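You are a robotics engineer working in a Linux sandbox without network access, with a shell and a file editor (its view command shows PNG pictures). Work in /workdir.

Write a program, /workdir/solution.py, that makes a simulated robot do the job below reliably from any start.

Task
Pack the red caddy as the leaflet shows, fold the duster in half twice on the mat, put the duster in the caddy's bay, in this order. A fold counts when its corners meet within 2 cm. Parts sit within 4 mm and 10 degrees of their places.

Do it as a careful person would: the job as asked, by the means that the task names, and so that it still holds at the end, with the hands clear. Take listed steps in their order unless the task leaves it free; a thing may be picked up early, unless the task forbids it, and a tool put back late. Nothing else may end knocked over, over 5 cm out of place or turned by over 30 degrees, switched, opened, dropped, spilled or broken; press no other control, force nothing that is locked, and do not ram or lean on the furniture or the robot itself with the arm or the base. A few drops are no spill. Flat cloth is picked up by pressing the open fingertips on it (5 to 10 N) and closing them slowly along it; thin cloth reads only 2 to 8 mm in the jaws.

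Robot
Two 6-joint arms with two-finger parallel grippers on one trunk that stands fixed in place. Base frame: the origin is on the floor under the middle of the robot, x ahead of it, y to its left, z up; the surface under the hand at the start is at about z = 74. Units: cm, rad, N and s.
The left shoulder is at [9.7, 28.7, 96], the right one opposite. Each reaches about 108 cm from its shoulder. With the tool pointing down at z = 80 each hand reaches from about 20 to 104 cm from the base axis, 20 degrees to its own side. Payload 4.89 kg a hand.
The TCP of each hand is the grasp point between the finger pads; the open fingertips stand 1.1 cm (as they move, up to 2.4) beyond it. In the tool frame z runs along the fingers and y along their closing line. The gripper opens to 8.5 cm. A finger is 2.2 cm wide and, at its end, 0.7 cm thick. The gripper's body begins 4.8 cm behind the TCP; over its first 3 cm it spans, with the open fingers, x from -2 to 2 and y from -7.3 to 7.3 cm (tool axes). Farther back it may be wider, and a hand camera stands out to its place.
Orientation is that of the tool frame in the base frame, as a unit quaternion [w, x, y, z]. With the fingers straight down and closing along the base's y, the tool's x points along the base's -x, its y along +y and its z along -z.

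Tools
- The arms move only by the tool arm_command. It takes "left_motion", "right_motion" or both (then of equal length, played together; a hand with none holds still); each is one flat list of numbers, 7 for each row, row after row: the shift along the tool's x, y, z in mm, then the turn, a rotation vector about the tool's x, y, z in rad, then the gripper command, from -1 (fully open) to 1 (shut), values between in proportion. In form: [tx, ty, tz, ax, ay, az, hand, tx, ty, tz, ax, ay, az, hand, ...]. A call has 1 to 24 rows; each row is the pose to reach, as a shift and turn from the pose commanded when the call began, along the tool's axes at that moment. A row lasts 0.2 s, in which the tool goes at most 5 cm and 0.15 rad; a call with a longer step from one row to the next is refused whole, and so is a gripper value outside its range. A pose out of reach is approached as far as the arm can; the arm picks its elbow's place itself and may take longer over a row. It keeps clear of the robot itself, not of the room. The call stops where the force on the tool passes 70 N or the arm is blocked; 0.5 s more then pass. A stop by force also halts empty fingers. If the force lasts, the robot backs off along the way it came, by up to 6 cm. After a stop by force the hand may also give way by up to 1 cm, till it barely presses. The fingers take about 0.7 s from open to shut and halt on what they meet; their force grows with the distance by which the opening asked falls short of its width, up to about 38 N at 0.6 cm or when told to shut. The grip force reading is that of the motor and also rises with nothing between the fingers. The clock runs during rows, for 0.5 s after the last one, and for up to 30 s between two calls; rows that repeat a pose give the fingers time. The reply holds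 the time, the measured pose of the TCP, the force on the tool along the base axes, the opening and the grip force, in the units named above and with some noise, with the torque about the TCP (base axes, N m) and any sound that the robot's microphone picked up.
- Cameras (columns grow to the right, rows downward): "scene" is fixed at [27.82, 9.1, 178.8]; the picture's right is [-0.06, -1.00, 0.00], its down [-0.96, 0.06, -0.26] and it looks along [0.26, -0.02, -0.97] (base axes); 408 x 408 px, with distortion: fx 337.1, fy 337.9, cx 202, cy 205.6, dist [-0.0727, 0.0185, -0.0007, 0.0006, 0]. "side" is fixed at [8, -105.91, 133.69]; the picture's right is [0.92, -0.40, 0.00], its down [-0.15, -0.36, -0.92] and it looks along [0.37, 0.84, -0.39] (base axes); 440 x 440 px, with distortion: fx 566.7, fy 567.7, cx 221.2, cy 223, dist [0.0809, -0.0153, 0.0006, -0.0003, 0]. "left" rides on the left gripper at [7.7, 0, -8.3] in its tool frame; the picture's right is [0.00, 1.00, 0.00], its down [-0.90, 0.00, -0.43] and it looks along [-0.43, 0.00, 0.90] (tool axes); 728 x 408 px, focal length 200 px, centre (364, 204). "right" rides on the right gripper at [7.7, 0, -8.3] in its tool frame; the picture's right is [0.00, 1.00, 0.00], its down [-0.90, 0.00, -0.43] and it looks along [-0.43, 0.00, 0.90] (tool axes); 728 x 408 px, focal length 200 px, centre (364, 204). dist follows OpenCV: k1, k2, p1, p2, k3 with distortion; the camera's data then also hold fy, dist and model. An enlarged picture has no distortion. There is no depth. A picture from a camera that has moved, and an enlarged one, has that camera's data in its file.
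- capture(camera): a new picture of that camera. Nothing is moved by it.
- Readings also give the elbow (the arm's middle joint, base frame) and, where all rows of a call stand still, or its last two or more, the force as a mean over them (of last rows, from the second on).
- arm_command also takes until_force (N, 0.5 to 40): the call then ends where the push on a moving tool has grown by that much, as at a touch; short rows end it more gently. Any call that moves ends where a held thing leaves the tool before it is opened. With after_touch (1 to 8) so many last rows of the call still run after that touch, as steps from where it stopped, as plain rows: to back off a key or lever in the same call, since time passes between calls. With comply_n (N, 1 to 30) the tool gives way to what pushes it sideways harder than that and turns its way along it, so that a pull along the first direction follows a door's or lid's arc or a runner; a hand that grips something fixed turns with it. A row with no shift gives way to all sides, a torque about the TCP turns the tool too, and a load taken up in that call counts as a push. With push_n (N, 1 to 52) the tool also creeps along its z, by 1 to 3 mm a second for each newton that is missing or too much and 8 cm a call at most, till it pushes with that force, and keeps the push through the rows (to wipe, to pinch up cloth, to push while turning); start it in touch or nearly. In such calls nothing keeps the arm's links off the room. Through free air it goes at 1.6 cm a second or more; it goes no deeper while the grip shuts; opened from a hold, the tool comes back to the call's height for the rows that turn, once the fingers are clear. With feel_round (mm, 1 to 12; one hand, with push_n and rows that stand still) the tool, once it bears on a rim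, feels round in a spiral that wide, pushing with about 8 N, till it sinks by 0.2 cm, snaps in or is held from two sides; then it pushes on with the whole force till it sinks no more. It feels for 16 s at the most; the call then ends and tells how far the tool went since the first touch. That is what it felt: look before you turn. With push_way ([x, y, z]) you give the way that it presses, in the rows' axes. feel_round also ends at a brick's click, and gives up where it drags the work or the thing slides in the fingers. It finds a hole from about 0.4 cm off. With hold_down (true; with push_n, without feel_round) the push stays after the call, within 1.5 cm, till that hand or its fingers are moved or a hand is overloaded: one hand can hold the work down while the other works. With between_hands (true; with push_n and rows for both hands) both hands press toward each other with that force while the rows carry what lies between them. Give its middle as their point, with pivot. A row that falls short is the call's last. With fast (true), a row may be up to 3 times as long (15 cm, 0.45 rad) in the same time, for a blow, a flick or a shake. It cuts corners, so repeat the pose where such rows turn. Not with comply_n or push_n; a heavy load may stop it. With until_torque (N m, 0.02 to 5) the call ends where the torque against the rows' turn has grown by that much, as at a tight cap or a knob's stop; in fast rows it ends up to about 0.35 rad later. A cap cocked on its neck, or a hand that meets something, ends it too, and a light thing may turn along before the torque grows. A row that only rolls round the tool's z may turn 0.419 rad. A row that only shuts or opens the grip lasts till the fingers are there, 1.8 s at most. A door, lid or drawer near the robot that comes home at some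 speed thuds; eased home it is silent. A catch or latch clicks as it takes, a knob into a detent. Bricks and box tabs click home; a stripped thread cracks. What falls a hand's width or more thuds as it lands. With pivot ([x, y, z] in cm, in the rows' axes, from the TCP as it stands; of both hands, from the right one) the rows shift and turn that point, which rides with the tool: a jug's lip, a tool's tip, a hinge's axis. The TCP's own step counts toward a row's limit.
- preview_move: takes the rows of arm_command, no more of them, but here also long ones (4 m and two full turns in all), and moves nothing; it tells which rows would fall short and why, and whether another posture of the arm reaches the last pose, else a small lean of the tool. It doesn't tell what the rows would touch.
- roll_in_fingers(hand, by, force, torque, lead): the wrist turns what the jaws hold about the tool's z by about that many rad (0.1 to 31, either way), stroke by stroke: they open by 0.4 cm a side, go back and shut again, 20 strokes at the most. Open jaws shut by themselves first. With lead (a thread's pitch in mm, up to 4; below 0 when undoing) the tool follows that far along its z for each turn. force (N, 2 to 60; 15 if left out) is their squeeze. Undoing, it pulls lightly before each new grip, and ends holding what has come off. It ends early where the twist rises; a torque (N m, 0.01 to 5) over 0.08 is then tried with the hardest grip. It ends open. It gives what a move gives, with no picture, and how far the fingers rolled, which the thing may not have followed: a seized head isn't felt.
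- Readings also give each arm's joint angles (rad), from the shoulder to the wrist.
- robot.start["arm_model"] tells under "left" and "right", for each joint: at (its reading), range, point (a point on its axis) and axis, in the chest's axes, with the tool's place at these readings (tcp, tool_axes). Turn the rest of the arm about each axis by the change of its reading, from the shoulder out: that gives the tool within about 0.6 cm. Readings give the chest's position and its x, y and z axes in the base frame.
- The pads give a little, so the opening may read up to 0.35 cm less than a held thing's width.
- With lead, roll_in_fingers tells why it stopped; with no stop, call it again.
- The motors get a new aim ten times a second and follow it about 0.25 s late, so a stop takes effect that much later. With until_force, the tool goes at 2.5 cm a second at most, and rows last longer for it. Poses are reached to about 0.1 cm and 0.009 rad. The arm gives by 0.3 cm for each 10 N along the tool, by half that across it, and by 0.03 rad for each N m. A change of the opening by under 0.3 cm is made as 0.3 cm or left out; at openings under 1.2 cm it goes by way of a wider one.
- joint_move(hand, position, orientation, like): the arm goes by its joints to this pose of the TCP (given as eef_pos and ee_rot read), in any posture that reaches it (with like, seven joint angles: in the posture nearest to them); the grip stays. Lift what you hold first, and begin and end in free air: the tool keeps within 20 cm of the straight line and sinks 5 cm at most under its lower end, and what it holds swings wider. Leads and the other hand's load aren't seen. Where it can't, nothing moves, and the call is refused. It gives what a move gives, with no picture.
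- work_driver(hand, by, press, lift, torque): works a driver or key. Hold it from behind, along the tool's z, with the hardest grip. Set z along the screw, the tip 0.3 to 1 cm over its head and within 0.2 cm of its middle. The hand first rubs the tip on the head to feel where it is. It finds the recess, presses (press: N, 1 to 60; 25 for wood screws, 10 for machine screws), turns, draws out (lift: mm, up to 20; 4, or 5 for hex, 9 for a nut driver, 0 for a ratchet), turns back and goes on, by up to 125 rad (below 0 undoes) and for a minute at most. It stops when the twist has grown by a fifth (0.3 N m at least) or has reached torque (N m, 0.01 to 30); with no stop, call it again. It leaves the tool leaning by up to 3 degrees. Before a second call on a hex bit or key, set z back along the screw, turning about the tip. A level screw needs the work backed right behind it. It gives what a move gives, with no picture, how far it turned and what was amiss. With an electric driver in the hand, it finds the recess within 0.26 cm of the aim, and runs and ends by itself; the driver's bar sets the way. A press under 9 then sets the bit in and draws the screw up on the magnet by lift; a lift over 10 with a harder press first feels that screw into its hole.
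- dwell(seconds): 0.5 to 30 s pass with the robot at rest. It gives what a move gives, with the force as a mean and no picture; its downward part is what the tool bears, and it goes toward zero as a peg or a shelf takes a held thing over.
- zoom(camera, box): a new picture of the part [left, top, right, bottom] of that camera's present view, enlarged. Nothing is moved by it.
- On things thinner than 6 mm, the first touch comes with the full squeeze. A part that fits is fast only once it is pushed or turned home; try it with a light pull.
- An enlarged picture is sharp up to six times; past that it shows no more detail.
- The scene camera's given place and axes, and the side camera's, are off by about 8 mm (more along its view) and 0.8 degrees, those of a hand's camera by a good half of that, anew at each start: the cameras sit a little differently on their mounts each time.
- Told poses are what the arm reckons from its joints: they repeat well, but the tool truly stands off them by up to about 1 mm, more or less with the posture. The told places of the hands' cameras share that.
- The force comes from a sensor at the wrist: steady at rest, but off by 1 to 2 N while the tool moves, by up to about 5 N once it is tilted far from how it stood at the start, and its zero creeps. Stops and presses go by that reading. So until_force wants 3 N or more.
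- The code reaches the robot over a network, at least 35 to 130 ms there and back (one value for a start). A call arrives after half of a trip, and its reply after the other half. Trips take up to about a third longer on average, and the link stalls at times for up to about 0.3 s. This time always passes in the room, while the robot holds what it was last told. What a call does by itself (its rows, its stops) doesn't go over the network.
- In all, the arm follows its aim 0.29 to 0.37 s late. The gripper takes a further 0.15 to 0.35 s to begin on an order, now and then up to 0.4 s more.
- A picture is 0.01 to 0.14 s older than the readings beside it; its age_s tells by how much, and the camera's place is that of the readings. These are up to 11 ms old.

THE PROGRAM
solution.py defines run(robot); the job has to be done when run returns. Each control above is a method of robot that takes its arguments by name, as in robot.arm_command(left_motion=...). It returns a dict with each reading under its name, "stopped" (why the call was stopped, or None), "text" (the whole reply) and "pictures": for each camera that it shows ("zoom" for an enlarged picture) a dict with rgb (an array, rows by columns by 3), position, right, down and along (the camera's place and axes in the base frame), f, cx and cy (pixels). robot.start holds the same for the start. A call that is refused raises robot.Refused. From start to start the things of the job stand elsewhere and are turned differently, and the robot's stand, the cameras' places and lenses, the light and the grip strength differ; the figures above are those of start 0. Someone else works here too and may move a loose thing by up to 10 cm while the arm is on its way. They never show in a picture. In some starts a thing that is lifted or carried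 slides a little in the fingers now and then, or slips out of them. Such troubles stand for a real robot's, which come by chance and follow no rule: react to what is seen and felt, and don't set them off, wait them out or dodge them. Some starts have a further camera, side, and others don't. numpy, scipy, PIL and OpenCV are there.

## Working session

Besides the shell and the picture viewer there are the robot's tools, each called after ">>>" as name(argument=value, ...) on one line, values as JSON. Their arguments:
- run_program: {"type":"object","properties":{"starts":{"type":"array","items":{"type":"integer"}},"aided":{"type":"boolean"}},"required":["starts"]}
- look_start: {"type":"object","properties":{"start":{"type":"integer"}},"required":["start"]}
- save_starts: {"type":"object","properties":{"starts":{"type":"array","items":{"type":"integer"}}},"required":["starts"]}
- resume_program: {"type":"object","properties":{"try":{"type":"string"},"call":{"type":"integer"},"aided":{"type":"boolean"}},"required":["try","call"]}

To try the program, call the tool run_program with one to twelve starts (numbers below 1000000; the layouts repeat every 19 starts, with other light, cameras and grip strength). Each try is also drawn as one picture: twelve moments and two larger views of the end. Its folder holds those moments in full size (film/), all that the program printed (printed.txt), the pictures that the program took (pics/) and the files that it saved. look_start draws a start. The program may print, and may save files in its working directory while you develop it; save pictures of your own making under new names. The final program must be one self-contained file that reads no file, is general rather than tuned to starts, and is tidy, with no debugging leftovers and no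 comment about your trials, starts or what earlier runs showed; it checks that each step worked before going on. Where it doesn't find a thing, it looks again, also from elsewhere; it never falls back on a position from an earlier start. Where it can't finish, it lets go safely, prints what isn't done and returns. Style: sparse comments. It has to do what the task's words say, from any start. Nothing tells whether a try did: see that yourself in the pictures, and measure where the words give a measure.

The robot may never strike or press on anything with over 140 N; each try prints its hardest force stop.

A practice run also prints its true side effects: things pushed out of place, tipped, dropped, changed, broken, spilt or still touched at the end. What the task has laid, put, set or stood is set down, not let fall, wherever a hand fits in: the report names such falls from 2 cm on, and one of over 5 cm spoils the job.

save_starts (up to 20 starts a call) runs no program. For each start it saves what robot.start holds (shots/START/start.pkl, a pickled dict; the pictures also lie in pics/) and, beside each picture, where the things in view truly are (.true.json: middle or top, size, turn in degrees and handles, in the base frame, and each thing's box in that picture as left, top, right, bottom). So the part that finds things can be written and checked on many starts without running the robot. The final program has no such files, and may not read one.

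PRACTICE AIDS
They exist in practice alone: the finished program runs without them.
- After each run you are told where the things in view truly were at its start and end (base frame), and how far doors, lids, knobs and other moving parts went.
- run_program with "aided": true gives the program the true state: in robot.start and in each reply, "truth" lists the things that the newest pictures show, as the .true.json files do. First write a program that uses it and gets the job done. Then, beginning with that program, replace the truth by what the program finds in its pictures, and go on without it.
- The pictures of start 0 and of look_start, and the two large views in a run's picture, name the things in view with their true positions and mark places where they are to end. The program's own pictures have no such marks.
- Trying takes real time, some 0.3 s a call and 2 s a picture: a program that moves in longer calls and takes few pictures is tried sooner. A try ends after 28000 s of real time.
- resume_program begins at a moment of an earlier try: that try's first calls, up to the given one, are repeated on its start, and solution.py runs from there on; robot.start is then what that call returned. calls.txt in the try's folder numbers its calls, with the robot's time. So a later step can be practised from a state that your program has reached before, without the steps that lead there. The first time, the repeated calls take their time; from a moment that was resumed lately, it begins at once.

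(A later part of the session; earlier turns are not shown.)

View /workdir/w/a.png

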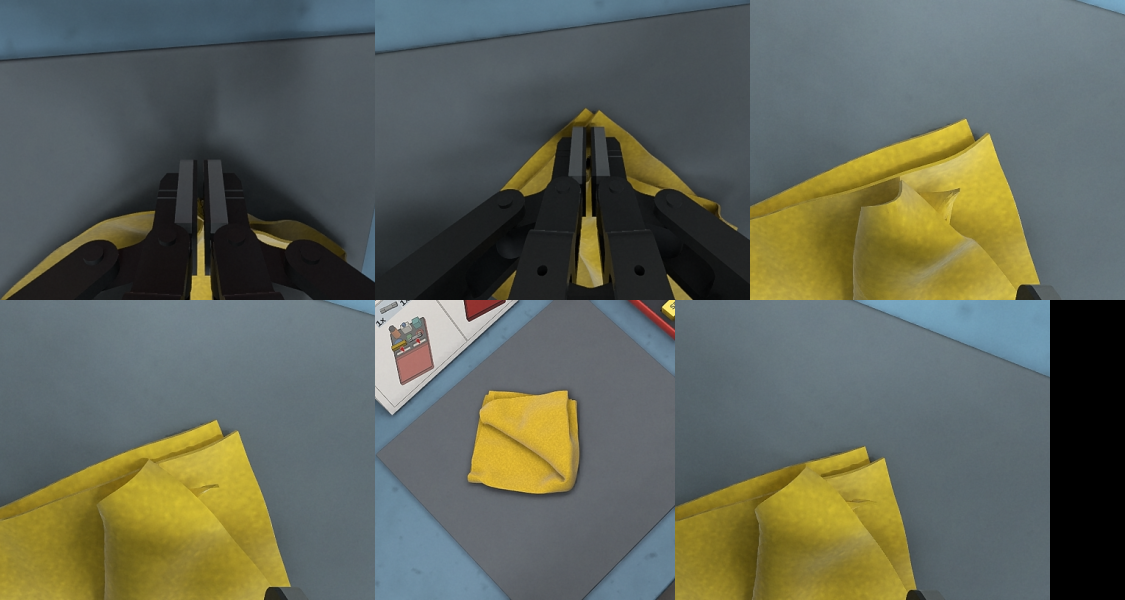

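```bash
cd /workdir && wc -l src/*.py && cat src/cloth.py
```

```text
   246 src/cloth.py
   331 src/cloth_old.py
    58 src/dbg.py
    16 src/e1.py
    37 src/e10.py
    47 src/e11.py
    26 src/e12.py
    35 src/e13.py
    26 src/e14.py
    19 src/e15.py
    21 src/e16.py
    49 src/e17.py
    62 src/e18.py
    25 src/e19.py
    25 src/e2.py
    23 src/e20.py
    22 src/e21.py
    56 src/e22.py
    21 src/e3.py
    14 src/e4.py
    19 src/e5.py
    25 src/e6.py
    15 src/e7.py
    62 src/e8.py
    51 src/e9.py
   106 src/edges.py
    29 src/exp1.py
    27 src/exp10.py
    29 src/exp11.py
    48 src/exp12.py
    17 src/exp13.py
    83 src/exp14.py
    51 src/exp2.py
    24 src/exp3.py
    38 src/exp4.py
    42 src/exp5.py
    27 src/exp6.py
    30 src/exp7.py
    61 src/exp8.py
    53 src/exp9.py
   100 src/explib.py
    32 src/explib2.py
    33 src/explib3.py
    20 src/explib4.py
    38 src/explib5.py
   181 src/fold.py
    68 src/job.py
    84 src/mat.py
   220 src/motion.py
    98 src/outline.py
   381 src/pack.py
    14 src/pack0.py
   171 src/things.py
   153 src/things_old.py
   117 src/view.py
  3706 total


# Ways to pinch a tip: turn of the closing line from the tip's bisector, opening, and how far inside.
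ALONG, ACROSS, WIDE, BROAD = (0.0, 3.2, 1.1), (np.pi / 2, 3.4, 1.1), (0.0, 5.5, 2.2), (np.pi / 2, 5.5, 2.8)
AT_TIP, AT_HEAP = (ALONG, ACROSS, WIDE, BROAD), (WIDE, BROAD, (0.0, 6.0, 4.2), (np.pi / 2, 6.0, 4.2))
EMPTY = 0.125


class ClothHands:
    """Pinching, sliding and laying cloth."""

    def __init__(self, job):
        self.job, self.rig = job, job.rig
        self.arms = self.rig.left, self.rig.right
        nearer = np.clip(local(job.mat, (55, job.mat[1])), (-1.8, -3.3), (1.8, 3.3))
        self.site = np.r_[place(job.mat, nearer), job.mat[2]]

    def park(self, arms=None):
        legs = {}
        for arm in arms or self.arms:
            spot = np.array([min(self.site[0] - 8, 58), self.site[1] + arm.side * 40, 99])
            level = tool_down(arm.radial(spot) - np.clip(arm.roll(arm.pos, arm.rot), -1.6, 1.6))
            high = arm.within_reach(at(arm.pos, max(arm.pos[2], 90)), arm.rot)
            legs[arm] = [dict(pos=high), dict(pos=high + (spot - high) * [0.2, 0.6, 0.6]), dict(pos=spot, rot=level)]
        self.rig.together({arm: leg for arm, leg in legs.items() if norm(leg[-1]['pos'] - arm.pos) > 1} or legs)

    def level(self, point):
        if outside(local(self.job.caddy, point), CADDY_SIZE) < 0:
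            return TABLE + BAY_FLOOR
        return CLOTH_LEVEL if outside(local(self.job.mat, point), MAT_SIZE) < 1 else TABLE

    @staticmethod
    def tip(arm):
        return arm.pos + arm.rot[:, 2] * tip_length(0)

    @staticmethod
    def holding(arms):
        return all(arm.opening > EMPTY for arm in arms)

    def aim(self, arm, point, closing, width, away=None, swing=0.0, lean=0.0):
        """Pose that sets both open fingertips round the point; camera and wrist go toward `away` if the wrist allows."""
        def cost(rot):
            roll = arm.roll(at(point, 77), rot)
            toward = 0 if away is None else rot[:2, 0] @ unit(away)
            return 10 * max(0, abs(roll) - 2.7, abs(roll - swing) - 2.6) + 0.2 * abs(roll) - toward

        upright = min((tool_down(closing + side * np.pi / 2) for side in (1, -1)), key=cost)
        axis = upright[:, 1] * (np.sign(np.cross(UP, at(away, 0)) @ upright[:, 1]) if lean else 1)
        for more in sorted(np.arange(-0.6, 0.61, 0.05), key=abs):
            rot = turn(axis * (lean + more)) @ upright
            pos = at(point, self.level(point) + 1.1 * abs(rot[2, 0])) - rot[:, 2] * tip_length(width)
            if min(arm.slack(pos + height * UP, rot) for height in (0, 3)) > 0.7:
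                return dict(pos=pos, rot=rot, width=width)
        return None

    def hover(self, aims, high):
        self.rig.together({arm: [dict(pos=at(arm.pos, max(arm.pos[2], aim['pos'][2] + 3))),
                                 {**aim, 'pos': arm.within_reach(aim['pos'] + high * UP, aim['rot'], 0.7)}] for arm, aim in aims.items()})

    def touch(self, aims, high=8.0):
        self.hover(aims, high)
        self.rig.together({arm: [dict(pos=aim['pos'] + 1.5 * UP, step=3)] for arm, aim in aims.items()})
        for arm, aim in aims.items():
            arm.move(aim['pos'] - 0.7 * UP, step=0.3, until_force=3)

    def gather(self, arms, press=0.3, count=6, shift=(0, 0)):
        """Presses the open fingertips down and shuts them along the cloth."""
        legs = {}
        for arm in arms:
            pressed = arm.pos - press * UP
            shut = pressed - arm.rot[:, 2] * (tip_length(0) - tip_length(arm.width)) + at(shift, 0)
            legs[arm] = [dict(pos=pressed), dict(pos=shut, width=0, count=count)]
        self.rig.together(legs)

    def release(self, arms, width=3.0):
        self.rig.together({arm: [dict(width=width), dict(pos=arm.pos - 4 * arm.rot[:, 2], step=1.5),
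                                 dict(pos=arm.within_reach(arm.pos - 4 * arm.rot[:, 2] + 4 * UP, arm.rot))] for arm in arms})

    def pinch(self, arm, spot, ways, away=None, swing=0.0):
        for angle, width, inset in ways:
            point = spot.point + inset * flat(spot.inward)
            aim = self.aim(arm, point, spot.inward + angle, width, away, swing)
            if aim is None:
                continue
            self.touch({arm: aim}, 3.5 if norm(self.tip(arm)[:2] - point) < 4 else 9)
            self.gather([arm], count=2)
            arm.move(arm.pos + 2.5 * UP, step=1.3)
            log(f'   pinch {arm.name} {angle:.1f} {width} {inset} w {arm.opening} {self.job.rel(arm)}')  #DBG
            if self.holding([arm]):
                return True
        return False

    def pinch_two(self, spots):
        """Pinches two spots, one with each hand; gives the hands' axes at the pinch, or None."""
        def cost(arms):
            apart = sum(arm.side * spot.point for arm, spot in zip(arms, spots))
            facing = bearing(apart) - np.pi / 2
            poses = {arm: (at(spot.point, 77), tool_down(facing - arm.side * np.pi / 2)) for arm, spot in zip(arms, spots)}
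            return (abs(wrap(facing - self.site[2] / 2)) + 0.2 * max(0, 4 - self.rig.clearance(*(poses[arm] for arm in self.arms)))
                    + 0.2 * sum(max(0, 1 - arm.slack(*pose)) for arm, pose in poses.items()))

        first, second = min((self.arms, self.arms[::-1]), key=cost)
        apart = first.side * (spots[0].point - spots[1].point)
        swing = wrap(self.site[2] - bearing(apart) + np.pi / 2)
        if not self.pinch(first, spots[0], AT_TIP, first.side * apart, swing):
            return None
        upright, lean = {first: first.rot}, np.clip((26 - norm(apart)) / 20, 0, 0.75)
        if lean > 0.05:
            first.move(**first.leaning(self.tip(first), turn(np.cross(UP, at(first.side * unit(apart), 0)) * lean) @ first.rot))
        if not self.pinch(second, spots[1], AT_TIP, second.side * apart, swing):
            first.move(first.pos - 1.8 * UP, step=1)
            return self.release([first])
        upright[second] = second.rot
        return {arm: turn(UP * (bearing(rot[:, 1]) - np.pi / 2)) @ tool_down(0) for arm, rot in upright.items()}

    def lay_by_two(self, spots, centre):
        """Hangs the cloth taut between both hands, shakes it out and draws it onto the mat; gives the place of the held edge."""
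        upright = self.pinch_two(spots)
        if not upright:
            return None
        left, right = (self.tip(arm)[:2] for arm in self.arms)
        middle, gap, facing = (left + right) / 2, max(norm(left - right), 21), bearing(left - right) - np.pi / 2
        way = -1 if (centre - middle) @ flat(facing) > 0 else 1
        swing, top = wrap(self.site[2] - facing), DUSTER_SIDE + 2

        def stage(xy, height, gap, share=1.0, **pace):
            side = heading(facing + swing * share + np.pi / 2) * gap / 2
            return {arm: dict(**arm.leaning(at(xy, CLOTH_LEVEL + height) + arm.side * side, turn(UP * swing * share) @ upright[arm]), **pace)
                    for arm in self.arms}

        def go(stages, **options):
            return self.rig.together({arm: [s[arm] for s in stages] for arm in self.arms}, **options)

        def along(distance):
            return place(self.site, [way * distance, np.interp(distance, (-12, 4), (3, 0))])

        lifted, start = middle + 0.7 * (centre - middle), along(-16)
        stages = [stage(lifted, share * top, gap, 0, step=3) for share in (0.7, 1)]
        stages += [stage(lifted + (start - lifted) * t, top, gap, t) for t in np.linspace(0, 1, 2 + int(abs(swing) / 0.3))[1:]]
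        go(stages + stages[-1:] * 2)
        go([stage(start, top, 33.5, step=0.4)], until_force=3)
        gap = norm(self.tip(self.arms[0]) - self.tip(self.arms[1])) - 0.8
        log(f'   taut {gap:.1f} way {way} {[a.opening for a in self.arms]}')  #DBG
        diagonal = gap > 29
        go([stage(start, top, gap)])
        if self.holding(self.arms):
            go([stage(along(s - 16), top + 2, gap, step=14) for s in (-3, -3, 7, 7, -3, -3, 7, 7, 0, 0, 0, 0, 0)], fast=True)
        if not self.holding(self.arms):
            log('   LOST')  #DBG
            empty, other = sorted(self.arms, key=lambda arm: arm.opening)
            self.park([empty])
            return self.draw_out(other, self.tip(other)) if self.holding([other]) else None
        landing = ((-12, 17, 3), (4, 5, 3), (9, 2.5, 2), (8.5, 0.7, 1)) if diagonal else ((-13, top - 4, 2.5), (7, 7, 3), (12.5, 2.5, 2), (12, 0.7, 1))
        go([stage(along(distance), height, gap, step=step) for distance, height, step in landing])
        self.release(self.arms)
        return along(landing[-1][0])

    def arm_for(self, point):
        return max(self.arms, key=lambda arm: min(2, arm.slack(at(point, 78), tool_down(0))) + 0.02 * arm.side * (local(self.site, point)[1] + 10))

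    def lay_by_one(self, spot, ways, centre):
        arm = self.arm_for(spot.point)
        return self.draw_out(arm, centre) if self.pinch(arm, spot, ways) else None

    def draw_out(self, arm, centre):
        """Hangs the cloth from one hand and draws it out across the mat; gives the place of the held end."""
        start, end = place(self.site, [10 * arm.side, 22]), place(self.site, [-9 * arm.side, -13])
        way, rot = unit(end - start), tool_down(bearing(arm.rot[:, 1]) - np.pi / 2)
        swing = np.clip(arm.roll(at(start, 110), rot), -2.2, 2.2) - arm.roll(at(start, 110), rot)
        arm.follow(dict(**arm.leaning(at(centre, 100), rot), step=3), *(
            dict(**arm.leaning(at(xy, CLOTH_LEVEL + height), turn(-UP * swing) @ rot), step=step, count=count) for xy, height, step, count in
            ((start, 39, 4, 1), (start, 39, 4, 3), (start + 7 * way, 32, 2.5, 1), (end - 8 * way, 7, 3, 1), (end + way, 3, 2, 1), (end, 0.8, 1, 1))))
        self.release([arm])
        return end

    def lay_doubled(self, way, swing=0.0, drop=11.3, run=5.0):
        """Lifts the ridge that both hands hold until its two halves hang, and draws them out flat behind it."""
        tips, rots = {arm: self.tip(arm)[:2] for arm in self.arms}, {arm: arm.rot for arm in self.arms}
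        middle, over = sum(tips.values()) / 2, np.cross(UP, at(way, 0))

        def go(*stages):
            legs = {arm: [] for arm in self.arms}
            for (xy, height, share, tilt, step), arm in product(stages, self.arms):
                spin = turn(UP * swing * share)
                tip = at(xy, CLOTH_LEVEL + height) + spin @ at(tips[arm] - middle, 0)
                legs[arm].append(dict(**arm.leaning(tip, turn(over * tilt) @ spin @ rots[arm], 1.0), step=step))
            self.rig.together(legs)

        end = self.site[:2] + (drop / 2 - 1) * way
        start = end - (drop + run) * way
        go((middle, drop + 5, 0, 0, 1.5), *((middle + (start - middle) * t, drop + 5, t, 0, 2.5) for t in (0.5, 1, 1, 1)))
        self.job.show('   hang')  #DBG
        go((start, drop + 1.5, 1, 0, 1.5), ((start + end) / 2, drop / 2 + 1.2, 1, 0.3, 1.5), (end, 1.6, 1, 0.7, 1.5))
        held = self.holding(self.arms)
        self.job.show(f'   laid {[a.opening for a in self.arms]}')  #DBG
        self.release(self.arms, 2.4)
        return held

    def plough(self, edges, out, leftward_way, width, dip=0.1):
        """Takes an edge with all its layers: one finger stands on it, the other pushes it up from outside."""
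        aims = {}
        for arm, edge in edges.items():
            aim = self.aim(arm, edge - (width / 2 - 1) * out, bearing(out), width, arm.side * leftward_way, lean=0.6 if arm.side > 0 else 0.0)
            if aim is None:
                return False
            middle, rot = aim['pos'] + aim['rot'][:, 2] * tip_length(width), turn(np.cross(UP, at(out, 0)) * dip) @ aim['rot']
            aims[arm] = dict(pos=middle - rot[:, 2] * tip_length(width) + UP * width / 2 * dip, rot=rot, width=width)
        self.touch(aims, 6)
        self.rig.together({arm: [dict(pos=arm.pos - 0.4 * UP - arm.rot[:, 2] * (tip_length(gap) - tip_length(width)) - at(out, dip) * (width - gap) / 2, width=gap)
                                 for gap in (*np.linspace(width, 0, 8), 0, 0, 0)] for arm in aims})
        self.job.show(f'   ploughed {[a.opening for a in self.arms]}')  #DBG
        if not self.holding(self.arms):
            self.release(self.arms)
        return self.holding(self.arms) and all(arm.width == 0 for arm in self.arms)

    def turn_over(self, way, span, tilt, low):
        """Carries the edge that both hands hold over the cloth and lays it down span farther on."""
        starts, over = {arm: (self.tip(arm)[:2], arm.rot) for arm in self.arms}, np.cross(UP, at(way, 0))

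        def go(*stages):
            self.rig.together({arm: [dict(**arm.leaning(at(xy + run * way, CLOTH_LEVEL + height), turn(over * share * tilt) @ rot, 1.0), step=step)
                                     for run, height, share, step in stages] for arm, (xy, rot) in starts.items()})

        go((3, 4, 0, 1.2))
        self.job.show(f'   up {[a.opening for a in self.arms]}')  #DBG
        self.job.keep('up', self.job.hand_camera.whole(), ix=self.job.ix, tip=self.tip(self.arms[1]), way=way)  #DBG
        go((span / 2, 0.47 * span, 0, 1.5), (span - 3, 4, 0.8, 1.5), (span, low, 1, 1.0))
        self.job.show(f'   laid {[a.opening for a in self.arms]} tilt {[round(float(np.cross(UP, -a.rot[:, 2]) @ over), 2) for a in self.arms]}')  #DBG
        held = self.holding(self.arms)
        self.release(self.arms, 2.4)
        return held

    def slide(self, strokes, width=0.0):
        """Presses fingertips on the top layer and slides it; strokes holds a point and a shift for each arm."""
        aims = {}
        for arm, (point, shift) in strokes.items():
            farther = max((point, point + shift), key=lambda p: norm(p - arm.shoulder[:2]))
            options = (self.aim(arm, farther, bearing(arm.rot[:, 1]) + angle, width, arm.rot[:2, 0]) for angle in (0, 0.6, -0.6, 1.2, -1.2))
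            aim = next(filter(None, options), None)
            if aim:
                aims[arm] = {**aim, 'pos': aim['pos'] + at(point - farther, 0)}
        if aims:
            self.touch(aims, 4)
            pressed = {arm: arm.pos - 0.12 * UP for arm in aims}
            self.rig.together({arm: [dict(pos=pos), dict(pos=pos + at(strokes[arm][1], 0), step=0.5), dict(count=3),
                                     dict(pos=pos + at(strokes[arm][1], 3.5), step=1.2)] for arm, pos in pressed.items()})
```

```bash
cd /workdir && cat src/fold.py src/job.py src/dbg.py
```

```text
class Duster:
    """Spreads the duster, folds it twice and puts it away."""

    def __init__(self, job):
        self.job, self.rig, self.hands = job, job.rig, ClothHands(job)
        self.site, self.arms = self.hands.site, self.hands.arms
        self.cameras = {self.rig.left: Camera(self.rig, 'left', self.rig.left), self.rig.right: job.hand_camera}
        self.held = None
        self.first_way = flat(0.75 * np.pi)
        self.second_way = leftward(self.first_way)

    def silhouette(self, view):
        blobs = cv2.findContours(yellow(view.rgb), cv2.RETR_EXTERNAL, cv2.CHAIN_APPROX_NONE)[0]
        outlines = [Outline(view.on_level(blob[:, 0], CLOTH_LEVEL + 0.2)[:, :2]) for blob in blobs
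                    if cv2.contourArea(blob) > 150 and in_picture(view, blob[:, 0], 1).all()]
        return max((outline for outline in outlines if 70 < outline.area < 950 and norm(outline.centre - self.site[:2]) < 62),
                   key=lambda outline: outline.area, default=None)

    def look(self, near=None):
        self.hands.park()
        scene = self.job.scene
        outline = self.silhouette(scene.close_up(block(self.site if near is None else near, (24, 24), TABLE, TABLE)))
        for view in () if outline else self.job.sightings():
            rough = self.silhouette(view)
            if rough:
                self.hands.park()
                return self.silhouette(scene.close_up(block(rough.centre, (24, 24), TABLE, TABLE))) or rough
        if not outline:
            raise Failed('the duster was not found')
        return outline

    def edge_middles(self, outline):
        """Middles of the left and right edge, measured from the corners that trailed; None unless the duster lies open."""
        if outline.area < 660 or self.held is None:
            return None
        q = outline.quadrangle(self.site[2])
        sides = ((0, 1), (3, 2)) if local(self.site, self.held)[0] < 0 else ((1, 0), (2, 3))
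        tips, middles = [], []
        for (corner, other), (beside, _) in zip(sides, sides[::-1]):
            along, out = unit(q[other] - q[corner]), unit(q[corner] - q[beside])
            k = int((outline.points @ (out - along)).argmax())
            tips.append(outline.point(k))
            middles.append(outline.leaves(tips[-1] + (DUSTER_SIDE / 2 - 0.2) * along - 6 * out, out))
            log(f'   corner gap {norm(tips[-1] - q[corner]):.1f} angle {outline.corner(k)[0]:.2f} square {along @ out:.2f} off {abs((middles[-1] - q[corner]) @ leftward(along)):.1f}')  #DBG
            if (norm(tips[-1] - q[corner]) > 1.4 or abs(outline.corner(k)[0] - np.pi / 2) > 0.4 or abs(along @ out) > 0.2
                    or abs((middles[-1] - q[corner]) @ leftward(along)) > 0.7):
                return None
        log(f'   widths {norm(tips[0] - tips[1]):.1f} {norm(middles[0] - middles[1]):.1f}')  #DBG
        return middles if min(norm(tips[0] - tips[1]), norm(middles[0] - middles[1])) > DUSTER_SIDE - 1.7 else None

    def best_edge(self, outline):
        """The two cleanest corners that lie an edge apart."""
        def flaw(k):
            was_held = self.held is not None and (outline.point(k) - outline.centre) @ unit(self.held - outline.centre) > 4
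            return (abs(outline.corner(k)[0] - np.pi / 2) * 4 + 2 * was_held
                    + max(0, 14 - min(outline.straight(k, 1), outline.straight(k, -1))) / 5)

        flaws = {k: flaw(k) for k in outline.tips()}
        pairs = [(flaws[a] + flaws[b] + abs(norm(outline.point(a) - outline.point(b)) - DUSTER_SIDE) / 2, a, b)
                 for a, b in product(flaws, flaws) if a < b and norm(outline.point(a) - outline.point(b)) > 18]
        return [outline.spot(k) for k in min(pairs)[1:]] if pairs else None

    def open_further(self, outline, stuck):
        """One step from a heap by way of a kite and a triangle to a square."""
        hands, ends = self.hands, sorted(outline.ends(), key=lambda k: outline.corner(k)[0])
        first, second = (outline.point(k) for k in ends)
        heights = np.abs((outline.points - first) @ leftward(unit(second - first)))
        apex = int(heights.argmax())
        legs = [norm(outline.point(apex) - end) for end in (first, second)]
        edge = self.best_edge(outline) if outline.area > 470 else None
        if outside(local(self.job.mat, outline.centre), MAT_SIZE) > -4:
            log('  fetch')  #DBG
            nearest = outline.point(outline.nearest(self.site[:2]))
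            return hands.lay_by_one(Spot(nearest, bearing(outline.centre - nearest)), AT_HEAP, outline.centre)
        if edge and not stuck:
            log('  edge')  #DBG
            return hands.lay_by_two(edge, outline.centre)
        if norm(first - second) > 31.2 and heights[apex] > 15 and min(legs) > 21.5 and not stuck:
            log('  triangle')  #DBG
            return self.open_triangle(outline.spot(apex, 6), first)
        if norm(first - second) > 31.2 and not stuck:
            log('  kite')  #DBG
            return hands.lay_by_two([outline.spot(k) for k in ends], outline.centre)
        log('  single')  #DBG
        end = ends[0] if self.held is None else max(ends, key=lambda k: norm(outline.point(k) - self.held))
        return hands.lay_by_one(outline.spot(end), AT_TIP, outline.centre)

    def open_triangle(self, apex, end):
        """Slides the upper of the two corners at the apex out beyond the lower one, and takes it with one end."""
        out = -flat(apex.inward)
        self.hands.slide({self.hands.arm_for(apex.point): (apex.point - 5 * out, 5.5 * out)})
        outline = self.look()
        corner = int((outline.points @ out).argmax())
        self.job.show(f'   slid {(outline.point(corner) - apex.point) @ out:.1f}')  #DBG
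        end = min(outline.ends(), key=lambda k: norm(outline.point(k) - end))
        return self.hands.lay_by_two([outline.spot(corner), outline.spot(end)], outline.centre)

    def spread_out(self, near=None):
        for step in range(1, 25):
            outline = self.look(near)
            self.job.show(f'round {step} area {outline.area:.0f}')  #DBG
            middles = self.edge_middles(outline)
            if middles:
                return middles
            self.held = self.open_further(outline, stuck=step % 12 == 0)
            near = outline.centre if self.held is None else None
        raise Failed('the duster could not be spread out')

    def fold_once(self, middles):
        hands, across = self.hands, unit(middles[0] - middles[1])
        swing = wrap(bearing(self.first_way) - np.pi / 2 - bearing(across))
        aims = {arm: hands.aim(arm, middle - arm.side * 1.3 * across, bearing(across) + np.pi / 2, 5.6, arm.side * across, swing)
                for arm, middle in zip(self.arms, middles)}
        if not all(aims.values()):
            return False
        hands.touch(aims)
        hands.gather(self.arms)
        log('   ridge', [a.opening for a in self.arms])  #DBG
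        if not hands.holding(self.arms):
            hands.release(self.arms)
            return False
        return hands.lay_doubled(self.first_way, swing)

    def fold_again(self, outline, short=1.0, side=1.0, width=4.2, tilt=0.7, low=1.2):
        hands, (left, right) = self.hands, self.arms
        crease, hem, goal, _ = outline.quadrangle(bearing(self.first_way))
        out = unit(hem - goal)
        inward = leftward(-out)
        hem = outline.leaves(hem - 2 * out + 4 * inward, -inward)
        crease = outline.leaves(crease - 2.5 * out - 4 * inward, inward)
        edges = {right: outline.leaves(hem + side * inward - 2 * out, out), left: outline.leaves(crease - 1.4 * inward - 2 * out, out)}
        log('   edge off', ((edges[right] - side * inward - self.job.corners()[self.job.ix['Ba'], :2]) @ np.array([out, inward]).T).round(1))  #DBG
        if not hands.plough(edges, out, inward, width):
            return False
        return hands.turn_over(-out, (hands.tip(right)[:2] - goal) @ out - short, tilt, low)

    def put_in_bay(self, outline, high=4.2):
        """Draws the folded duster by its second crease over the rim, low enough for it to stay flat."""
        hands, arm, caddy = self.hands, self.rig.right, self.job.caddy
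        middle, way, _ = outline.frame(bearing(self.second_way))
        bay, inward = place(caddy, BAY_PLACE), flat(caddy[2] - np.pi / 2)
        swing = wrap(bearing(inward) - bearing(way))
        aim = hands.aim(arm, outline.leaves(middle, way) - 2.3 * way, bearing(way), 6.0, swing=swing)
        if aim is None:
            return False
        aim['rot'] = turn(np.cross(UP, at(way, 0)) * 0.06) @ aim['rot']
        hands.touch({arm: aim})
        hands.gather([arm], count=7, shift=-2.6 * way)
        log('   carry', arm.opening)  #DBG
        if not hands.holding([arm]):
            hands.release([arm])
            return False
        start, rot = hands.tip(arm)[:2], arm.rot
        knots = np.array([start, start + 6 * way, bay - 14 * inward, bay - 6 * inward])

        def leg(xy, height, share=1.0):
            return dict(**arm.leaning(at(xy, CLOTH_LEVEL + height), turn(UP * swing * share) @ rot), step=1.5)

        curve = [leg([(1 - t) ** 3, 3 * t * (1 - t) ** 2, 3 * t * t * (1 - t), t ** 3] @ knots, min(high, 1.5 + 5 * t), t)
                 for t in np.linspace(0, 1, 9)[1:]]
        landing = [leg(bay + along * inward, height) for along, height in ((0, high), (3, high - 1), (4.5, 1.5), (3, 0.6))]
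        arm.follow(leg(start + way, 1.5, 0), *curve, *landing)
        hands.release([arm])
        return True

    def peek(self, corners):
        """Close pictures of corners from outside, where the layers' edges show; corners holds a Spot for each arm."""
        legs = {}
        for arm, corner in corners.items():
            level = self.hands.level(corner.point)
            rots = [tool_down(corner.inward + aside) for aside in (0, 0.3, -0.3, 0.6, -0.6)]
            poses = [(arm.within_reach(at(corner.point, level + 6), rot, 1.0), rot) for rot in rots]
            pos, rot = next((pose for pose in poses if abs(arm.roll(*pose)) < 2.75), poses[-1])
            high = level + (6 if norm(arm.pos - pos) < 9 and norm(rotvec(arm.rot.T @ rot)) < 0.8 else 14)
            legs[arm] = [dict(pos=arm.within_reach(at(arm.pos, max(arm.pos[2], high)), arm.rot, 0.7)),
                         dict(pos=arm.within_reach(at(pos, high), rot, 1.0), rot=rot, width=FULL_OPEN), dict(pos=pos), dict(count=1)]
        self.rig.together(legs)
        return [self.cameras[arm].close_up(block(corner.point + 1.5 * flat(corner.inward), (4.5, 4.5), CLOTH_LEVEL, CLOTH_LEVEL + 0.5))
                for arm, corner in corners.items()]


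class Job:
    def __init__(self, robot):
        self.rig = Rig(robot)
        self.scene, self.hand_camera = Camera(self.rig, 'scene'), Camera(self.rig, 'right', self.rig.right)
        self.caddy = self.mat = None
        self.packer = Packer(self)

    def stand_aside(self, arm):
        arm.follow(dict(pos=at(arm.pos, max(arm.pos[2], 104))), dict(pos=[36, arm.side * 60, 106], rot=tool_down(0)))

    def sightings(self):
        """Pictures of the table, the cheapest first."""
        if self.caddy is not None:
            self.packer.look_from_above(self.caddy, 28)
        yield self.hand_camera.whole()
        yield self.scene.whole()
        self.stand_aside(self.rig.right)
        yield self.scene.whole()
        for spot in ((55, -30), (75, -30), (60, 0)):
            self.rig.right.move([*spot, 108], tool_down(0), hold=1)
            yield self.hand_camera.whole()

    def find_caddy(self):
        for view in self.sightings():
            caddy = spot_caddy(view)
            if caddy is None:
                continue
            self.packer.look_from_above(caddy, 28, caddy[2])
            self.caddy = spot_caddy(self.hand_camera.whole())
            if self.caddy is not None:
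                return
        raise Failed('the caddy was not found')

    def find_mat(self):
        for aside in (28, 0, -28):
            self.packer.look_from_above(place(self.caddy, (0, aside)), 32, width=0.0)
            self.mat = spot_mat(self.hand_camera.whole(), self.caddy)
            if self.mat is not None:
                return
        raise Failed('the mat was not found')

    def pack_caddy(self):
        self.find_caddy()
        home = self.caddy
        self.packer.slide_caddy(self.packer.nearest_workplace())
        self.packer.calibrate()
        self.find_mat()
        log('mat', self.mat, 'home', home)  #DBG
        self.packer.pack_all()
        self.packer.slide_caddy(home)

    def truth(self):  #DBG
        return {t['name']: t for t in self.rig.reply.get('truth', [])}  #DBG

    def note(self, tag, part):  #DBG
        t = self.truth().get(part.name)  #DBG
        log(part.name[:8], tag, 't', self.rig.reply['clock'], 'w', self.rig.right.opening, f'lean {tilt(self.rig.right.rot):.2f}', part.pos.round(2), *([(t['centre'] - part.pos).round(2), t['yaw'], t['tilt']] if t else []))  #DBG


def run(robot):
    job = Job(robot)
    try:
        job.stand_aside(job.rig.left)
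        job.pack_caddy()
    except Failed as trouble:
        print(f'Not done: {trouble}.')


import pickle
def _truth(s): return {t['name']: t for t in s.rig.reply.get('truth', [])}
def _corners(s):
    d=_truth(s).get('duster'); return np.array(d['own_corners'],float) if d else None
def _spread(s):
    c=_corners(s)
    if c is None: return None
    return np.sort(np.linalg.norm(c[:,None]-c,axis=2)[np.triu_indices(4,1)]).round(1).tolist()
def _show(s,tag):
    d=_truth(s).get('duster') or {}
    c=_corners(s); f=getattr(s,'frame',None)
    if c is None or f is None: return log(tag,'t',s.rig.reply['clock'],d.get('own_corners'),d.get('lies_open'),_spread(s))
    o,a,b,names=f
    log(tag,f"t{s.rig.reply['clock']:.0f}",' '.join(f"{names[i]}({(c[i,:2]-o)@a:.1f},{(c[i,:2]-o)@b:.1f},{c[i,2]-74.5:.1f})" for i in sorted(range(4),key=lambda i:names[i])),_spread(s)[-1] if _spread(s)[-1]<12 else _spread(s)[:2])
def _rel(s,a):
    c=_corners(s)
    if c is None: return ''
    d=c-(a.read('eef_pos')+a.rot[:,2]*2.4)
    return [(i,(a.rot.T@d[i]).round(1).tolist()) for i in range(4) if norm(d[i])<5]
REC=[]
def _keep(s,tag,view,**more):
    pic={k:v for k,v in view.picture.items() if k!='rgb'}
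    pic['png']=cv2.imencode('.png',view.rgb)[1]
    REC.append(dict(tag=tag,pic=pic,origin=view.origin,axes=view.axes,c=_corners(s),t=s.rig.reply['clock'],mat=s.mat,caddy=s.caddy,**more))
    pickle.dump(REC,open('rec.pkl','wb'))
Job.corners,Job.spread,Job.show,Job.rel,Job.keep=_corners,_spread,_show,_rel,_keep
def from_truth(robot):
    job=Job(robot); job.scene.whole(); T=_truth(job)
    job.mat=np.r_[T['mat']['top'][:2],np.radians(T['mat']['yaw']+90)]
    c=T['breakdown caddy']; job.caddy=np.r_[c['centre'][:2],np.radians(c['yaw']+90)]
    for a in (job.rig.left,job.rig.right): a.width=a.opening
    return job

def name_corners(job,way):
    """T/B by height within each pair; a = leading end in fold 2."""
    c=job.corners(); on=np.array([-way[1],way[0]]); order=np.argsort(c[:,:2]@on); names={}
    for end,pair in (('b',order[:2]),('a',order[2:])):
        lo,hi=sorted(pair,key=lambda i:c[i,2]); names[lo]='B'+end; names[hi]='T'+end
    return names
def strip_setup(robot,flipb=False):
    job=from_truth(robot); d=Duster(job); job.side=Camera(job.rig,'side'); job.lcam=Camera(job.rig,'left',job.rig.left)
    d.park()
    v=job.scene.close_up(place(job.mat,block((0,0),(22,22),74,76))); job.scene.fix=calibrate_on_mat([v.picture],job.mat)
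    way=heading(job.mat[2]+0.75*np.pi)[:2]; on=np.array([-way[1],way[0]])
    names=name_corners(job,way)
    if flipb: names={i:{'Tb':'Bb','Bb':'Tb'}.get(n,n) for i,n in names.items()}
    job.ix={n:i for i,n in names.items()}
    job.frame=(job.mat[:2],-on,-way,names); job.show('start')
    return job,d,d.outline(View(v.picture,job.scene.fix)),way,on
def stack_setup(robot,names={0:'Bb',1:'Tb',2:'Ta',3:'Ba'}):
    job=from_truth(robot); d=Duster(job); job.side=Camera(job.rig,'side')
    v=job.scene.close_up(place(job.mat,block((0,0),(22,22),74,76))); job.scene.fix=calibrate_on_mat([v.picture],job.mat)
    way=heading(job.mat[2]+0.75*np.pi)[:2]; on=np.array([-way[1],way[0]])
    job.ix={n:i for i,n in names.items()}
    job.frame=(job.mat[:2],-on,-way,names); job.show('start')
    return job,d,d.outline(View(v.picture,job.scene.fix)),way,on
```

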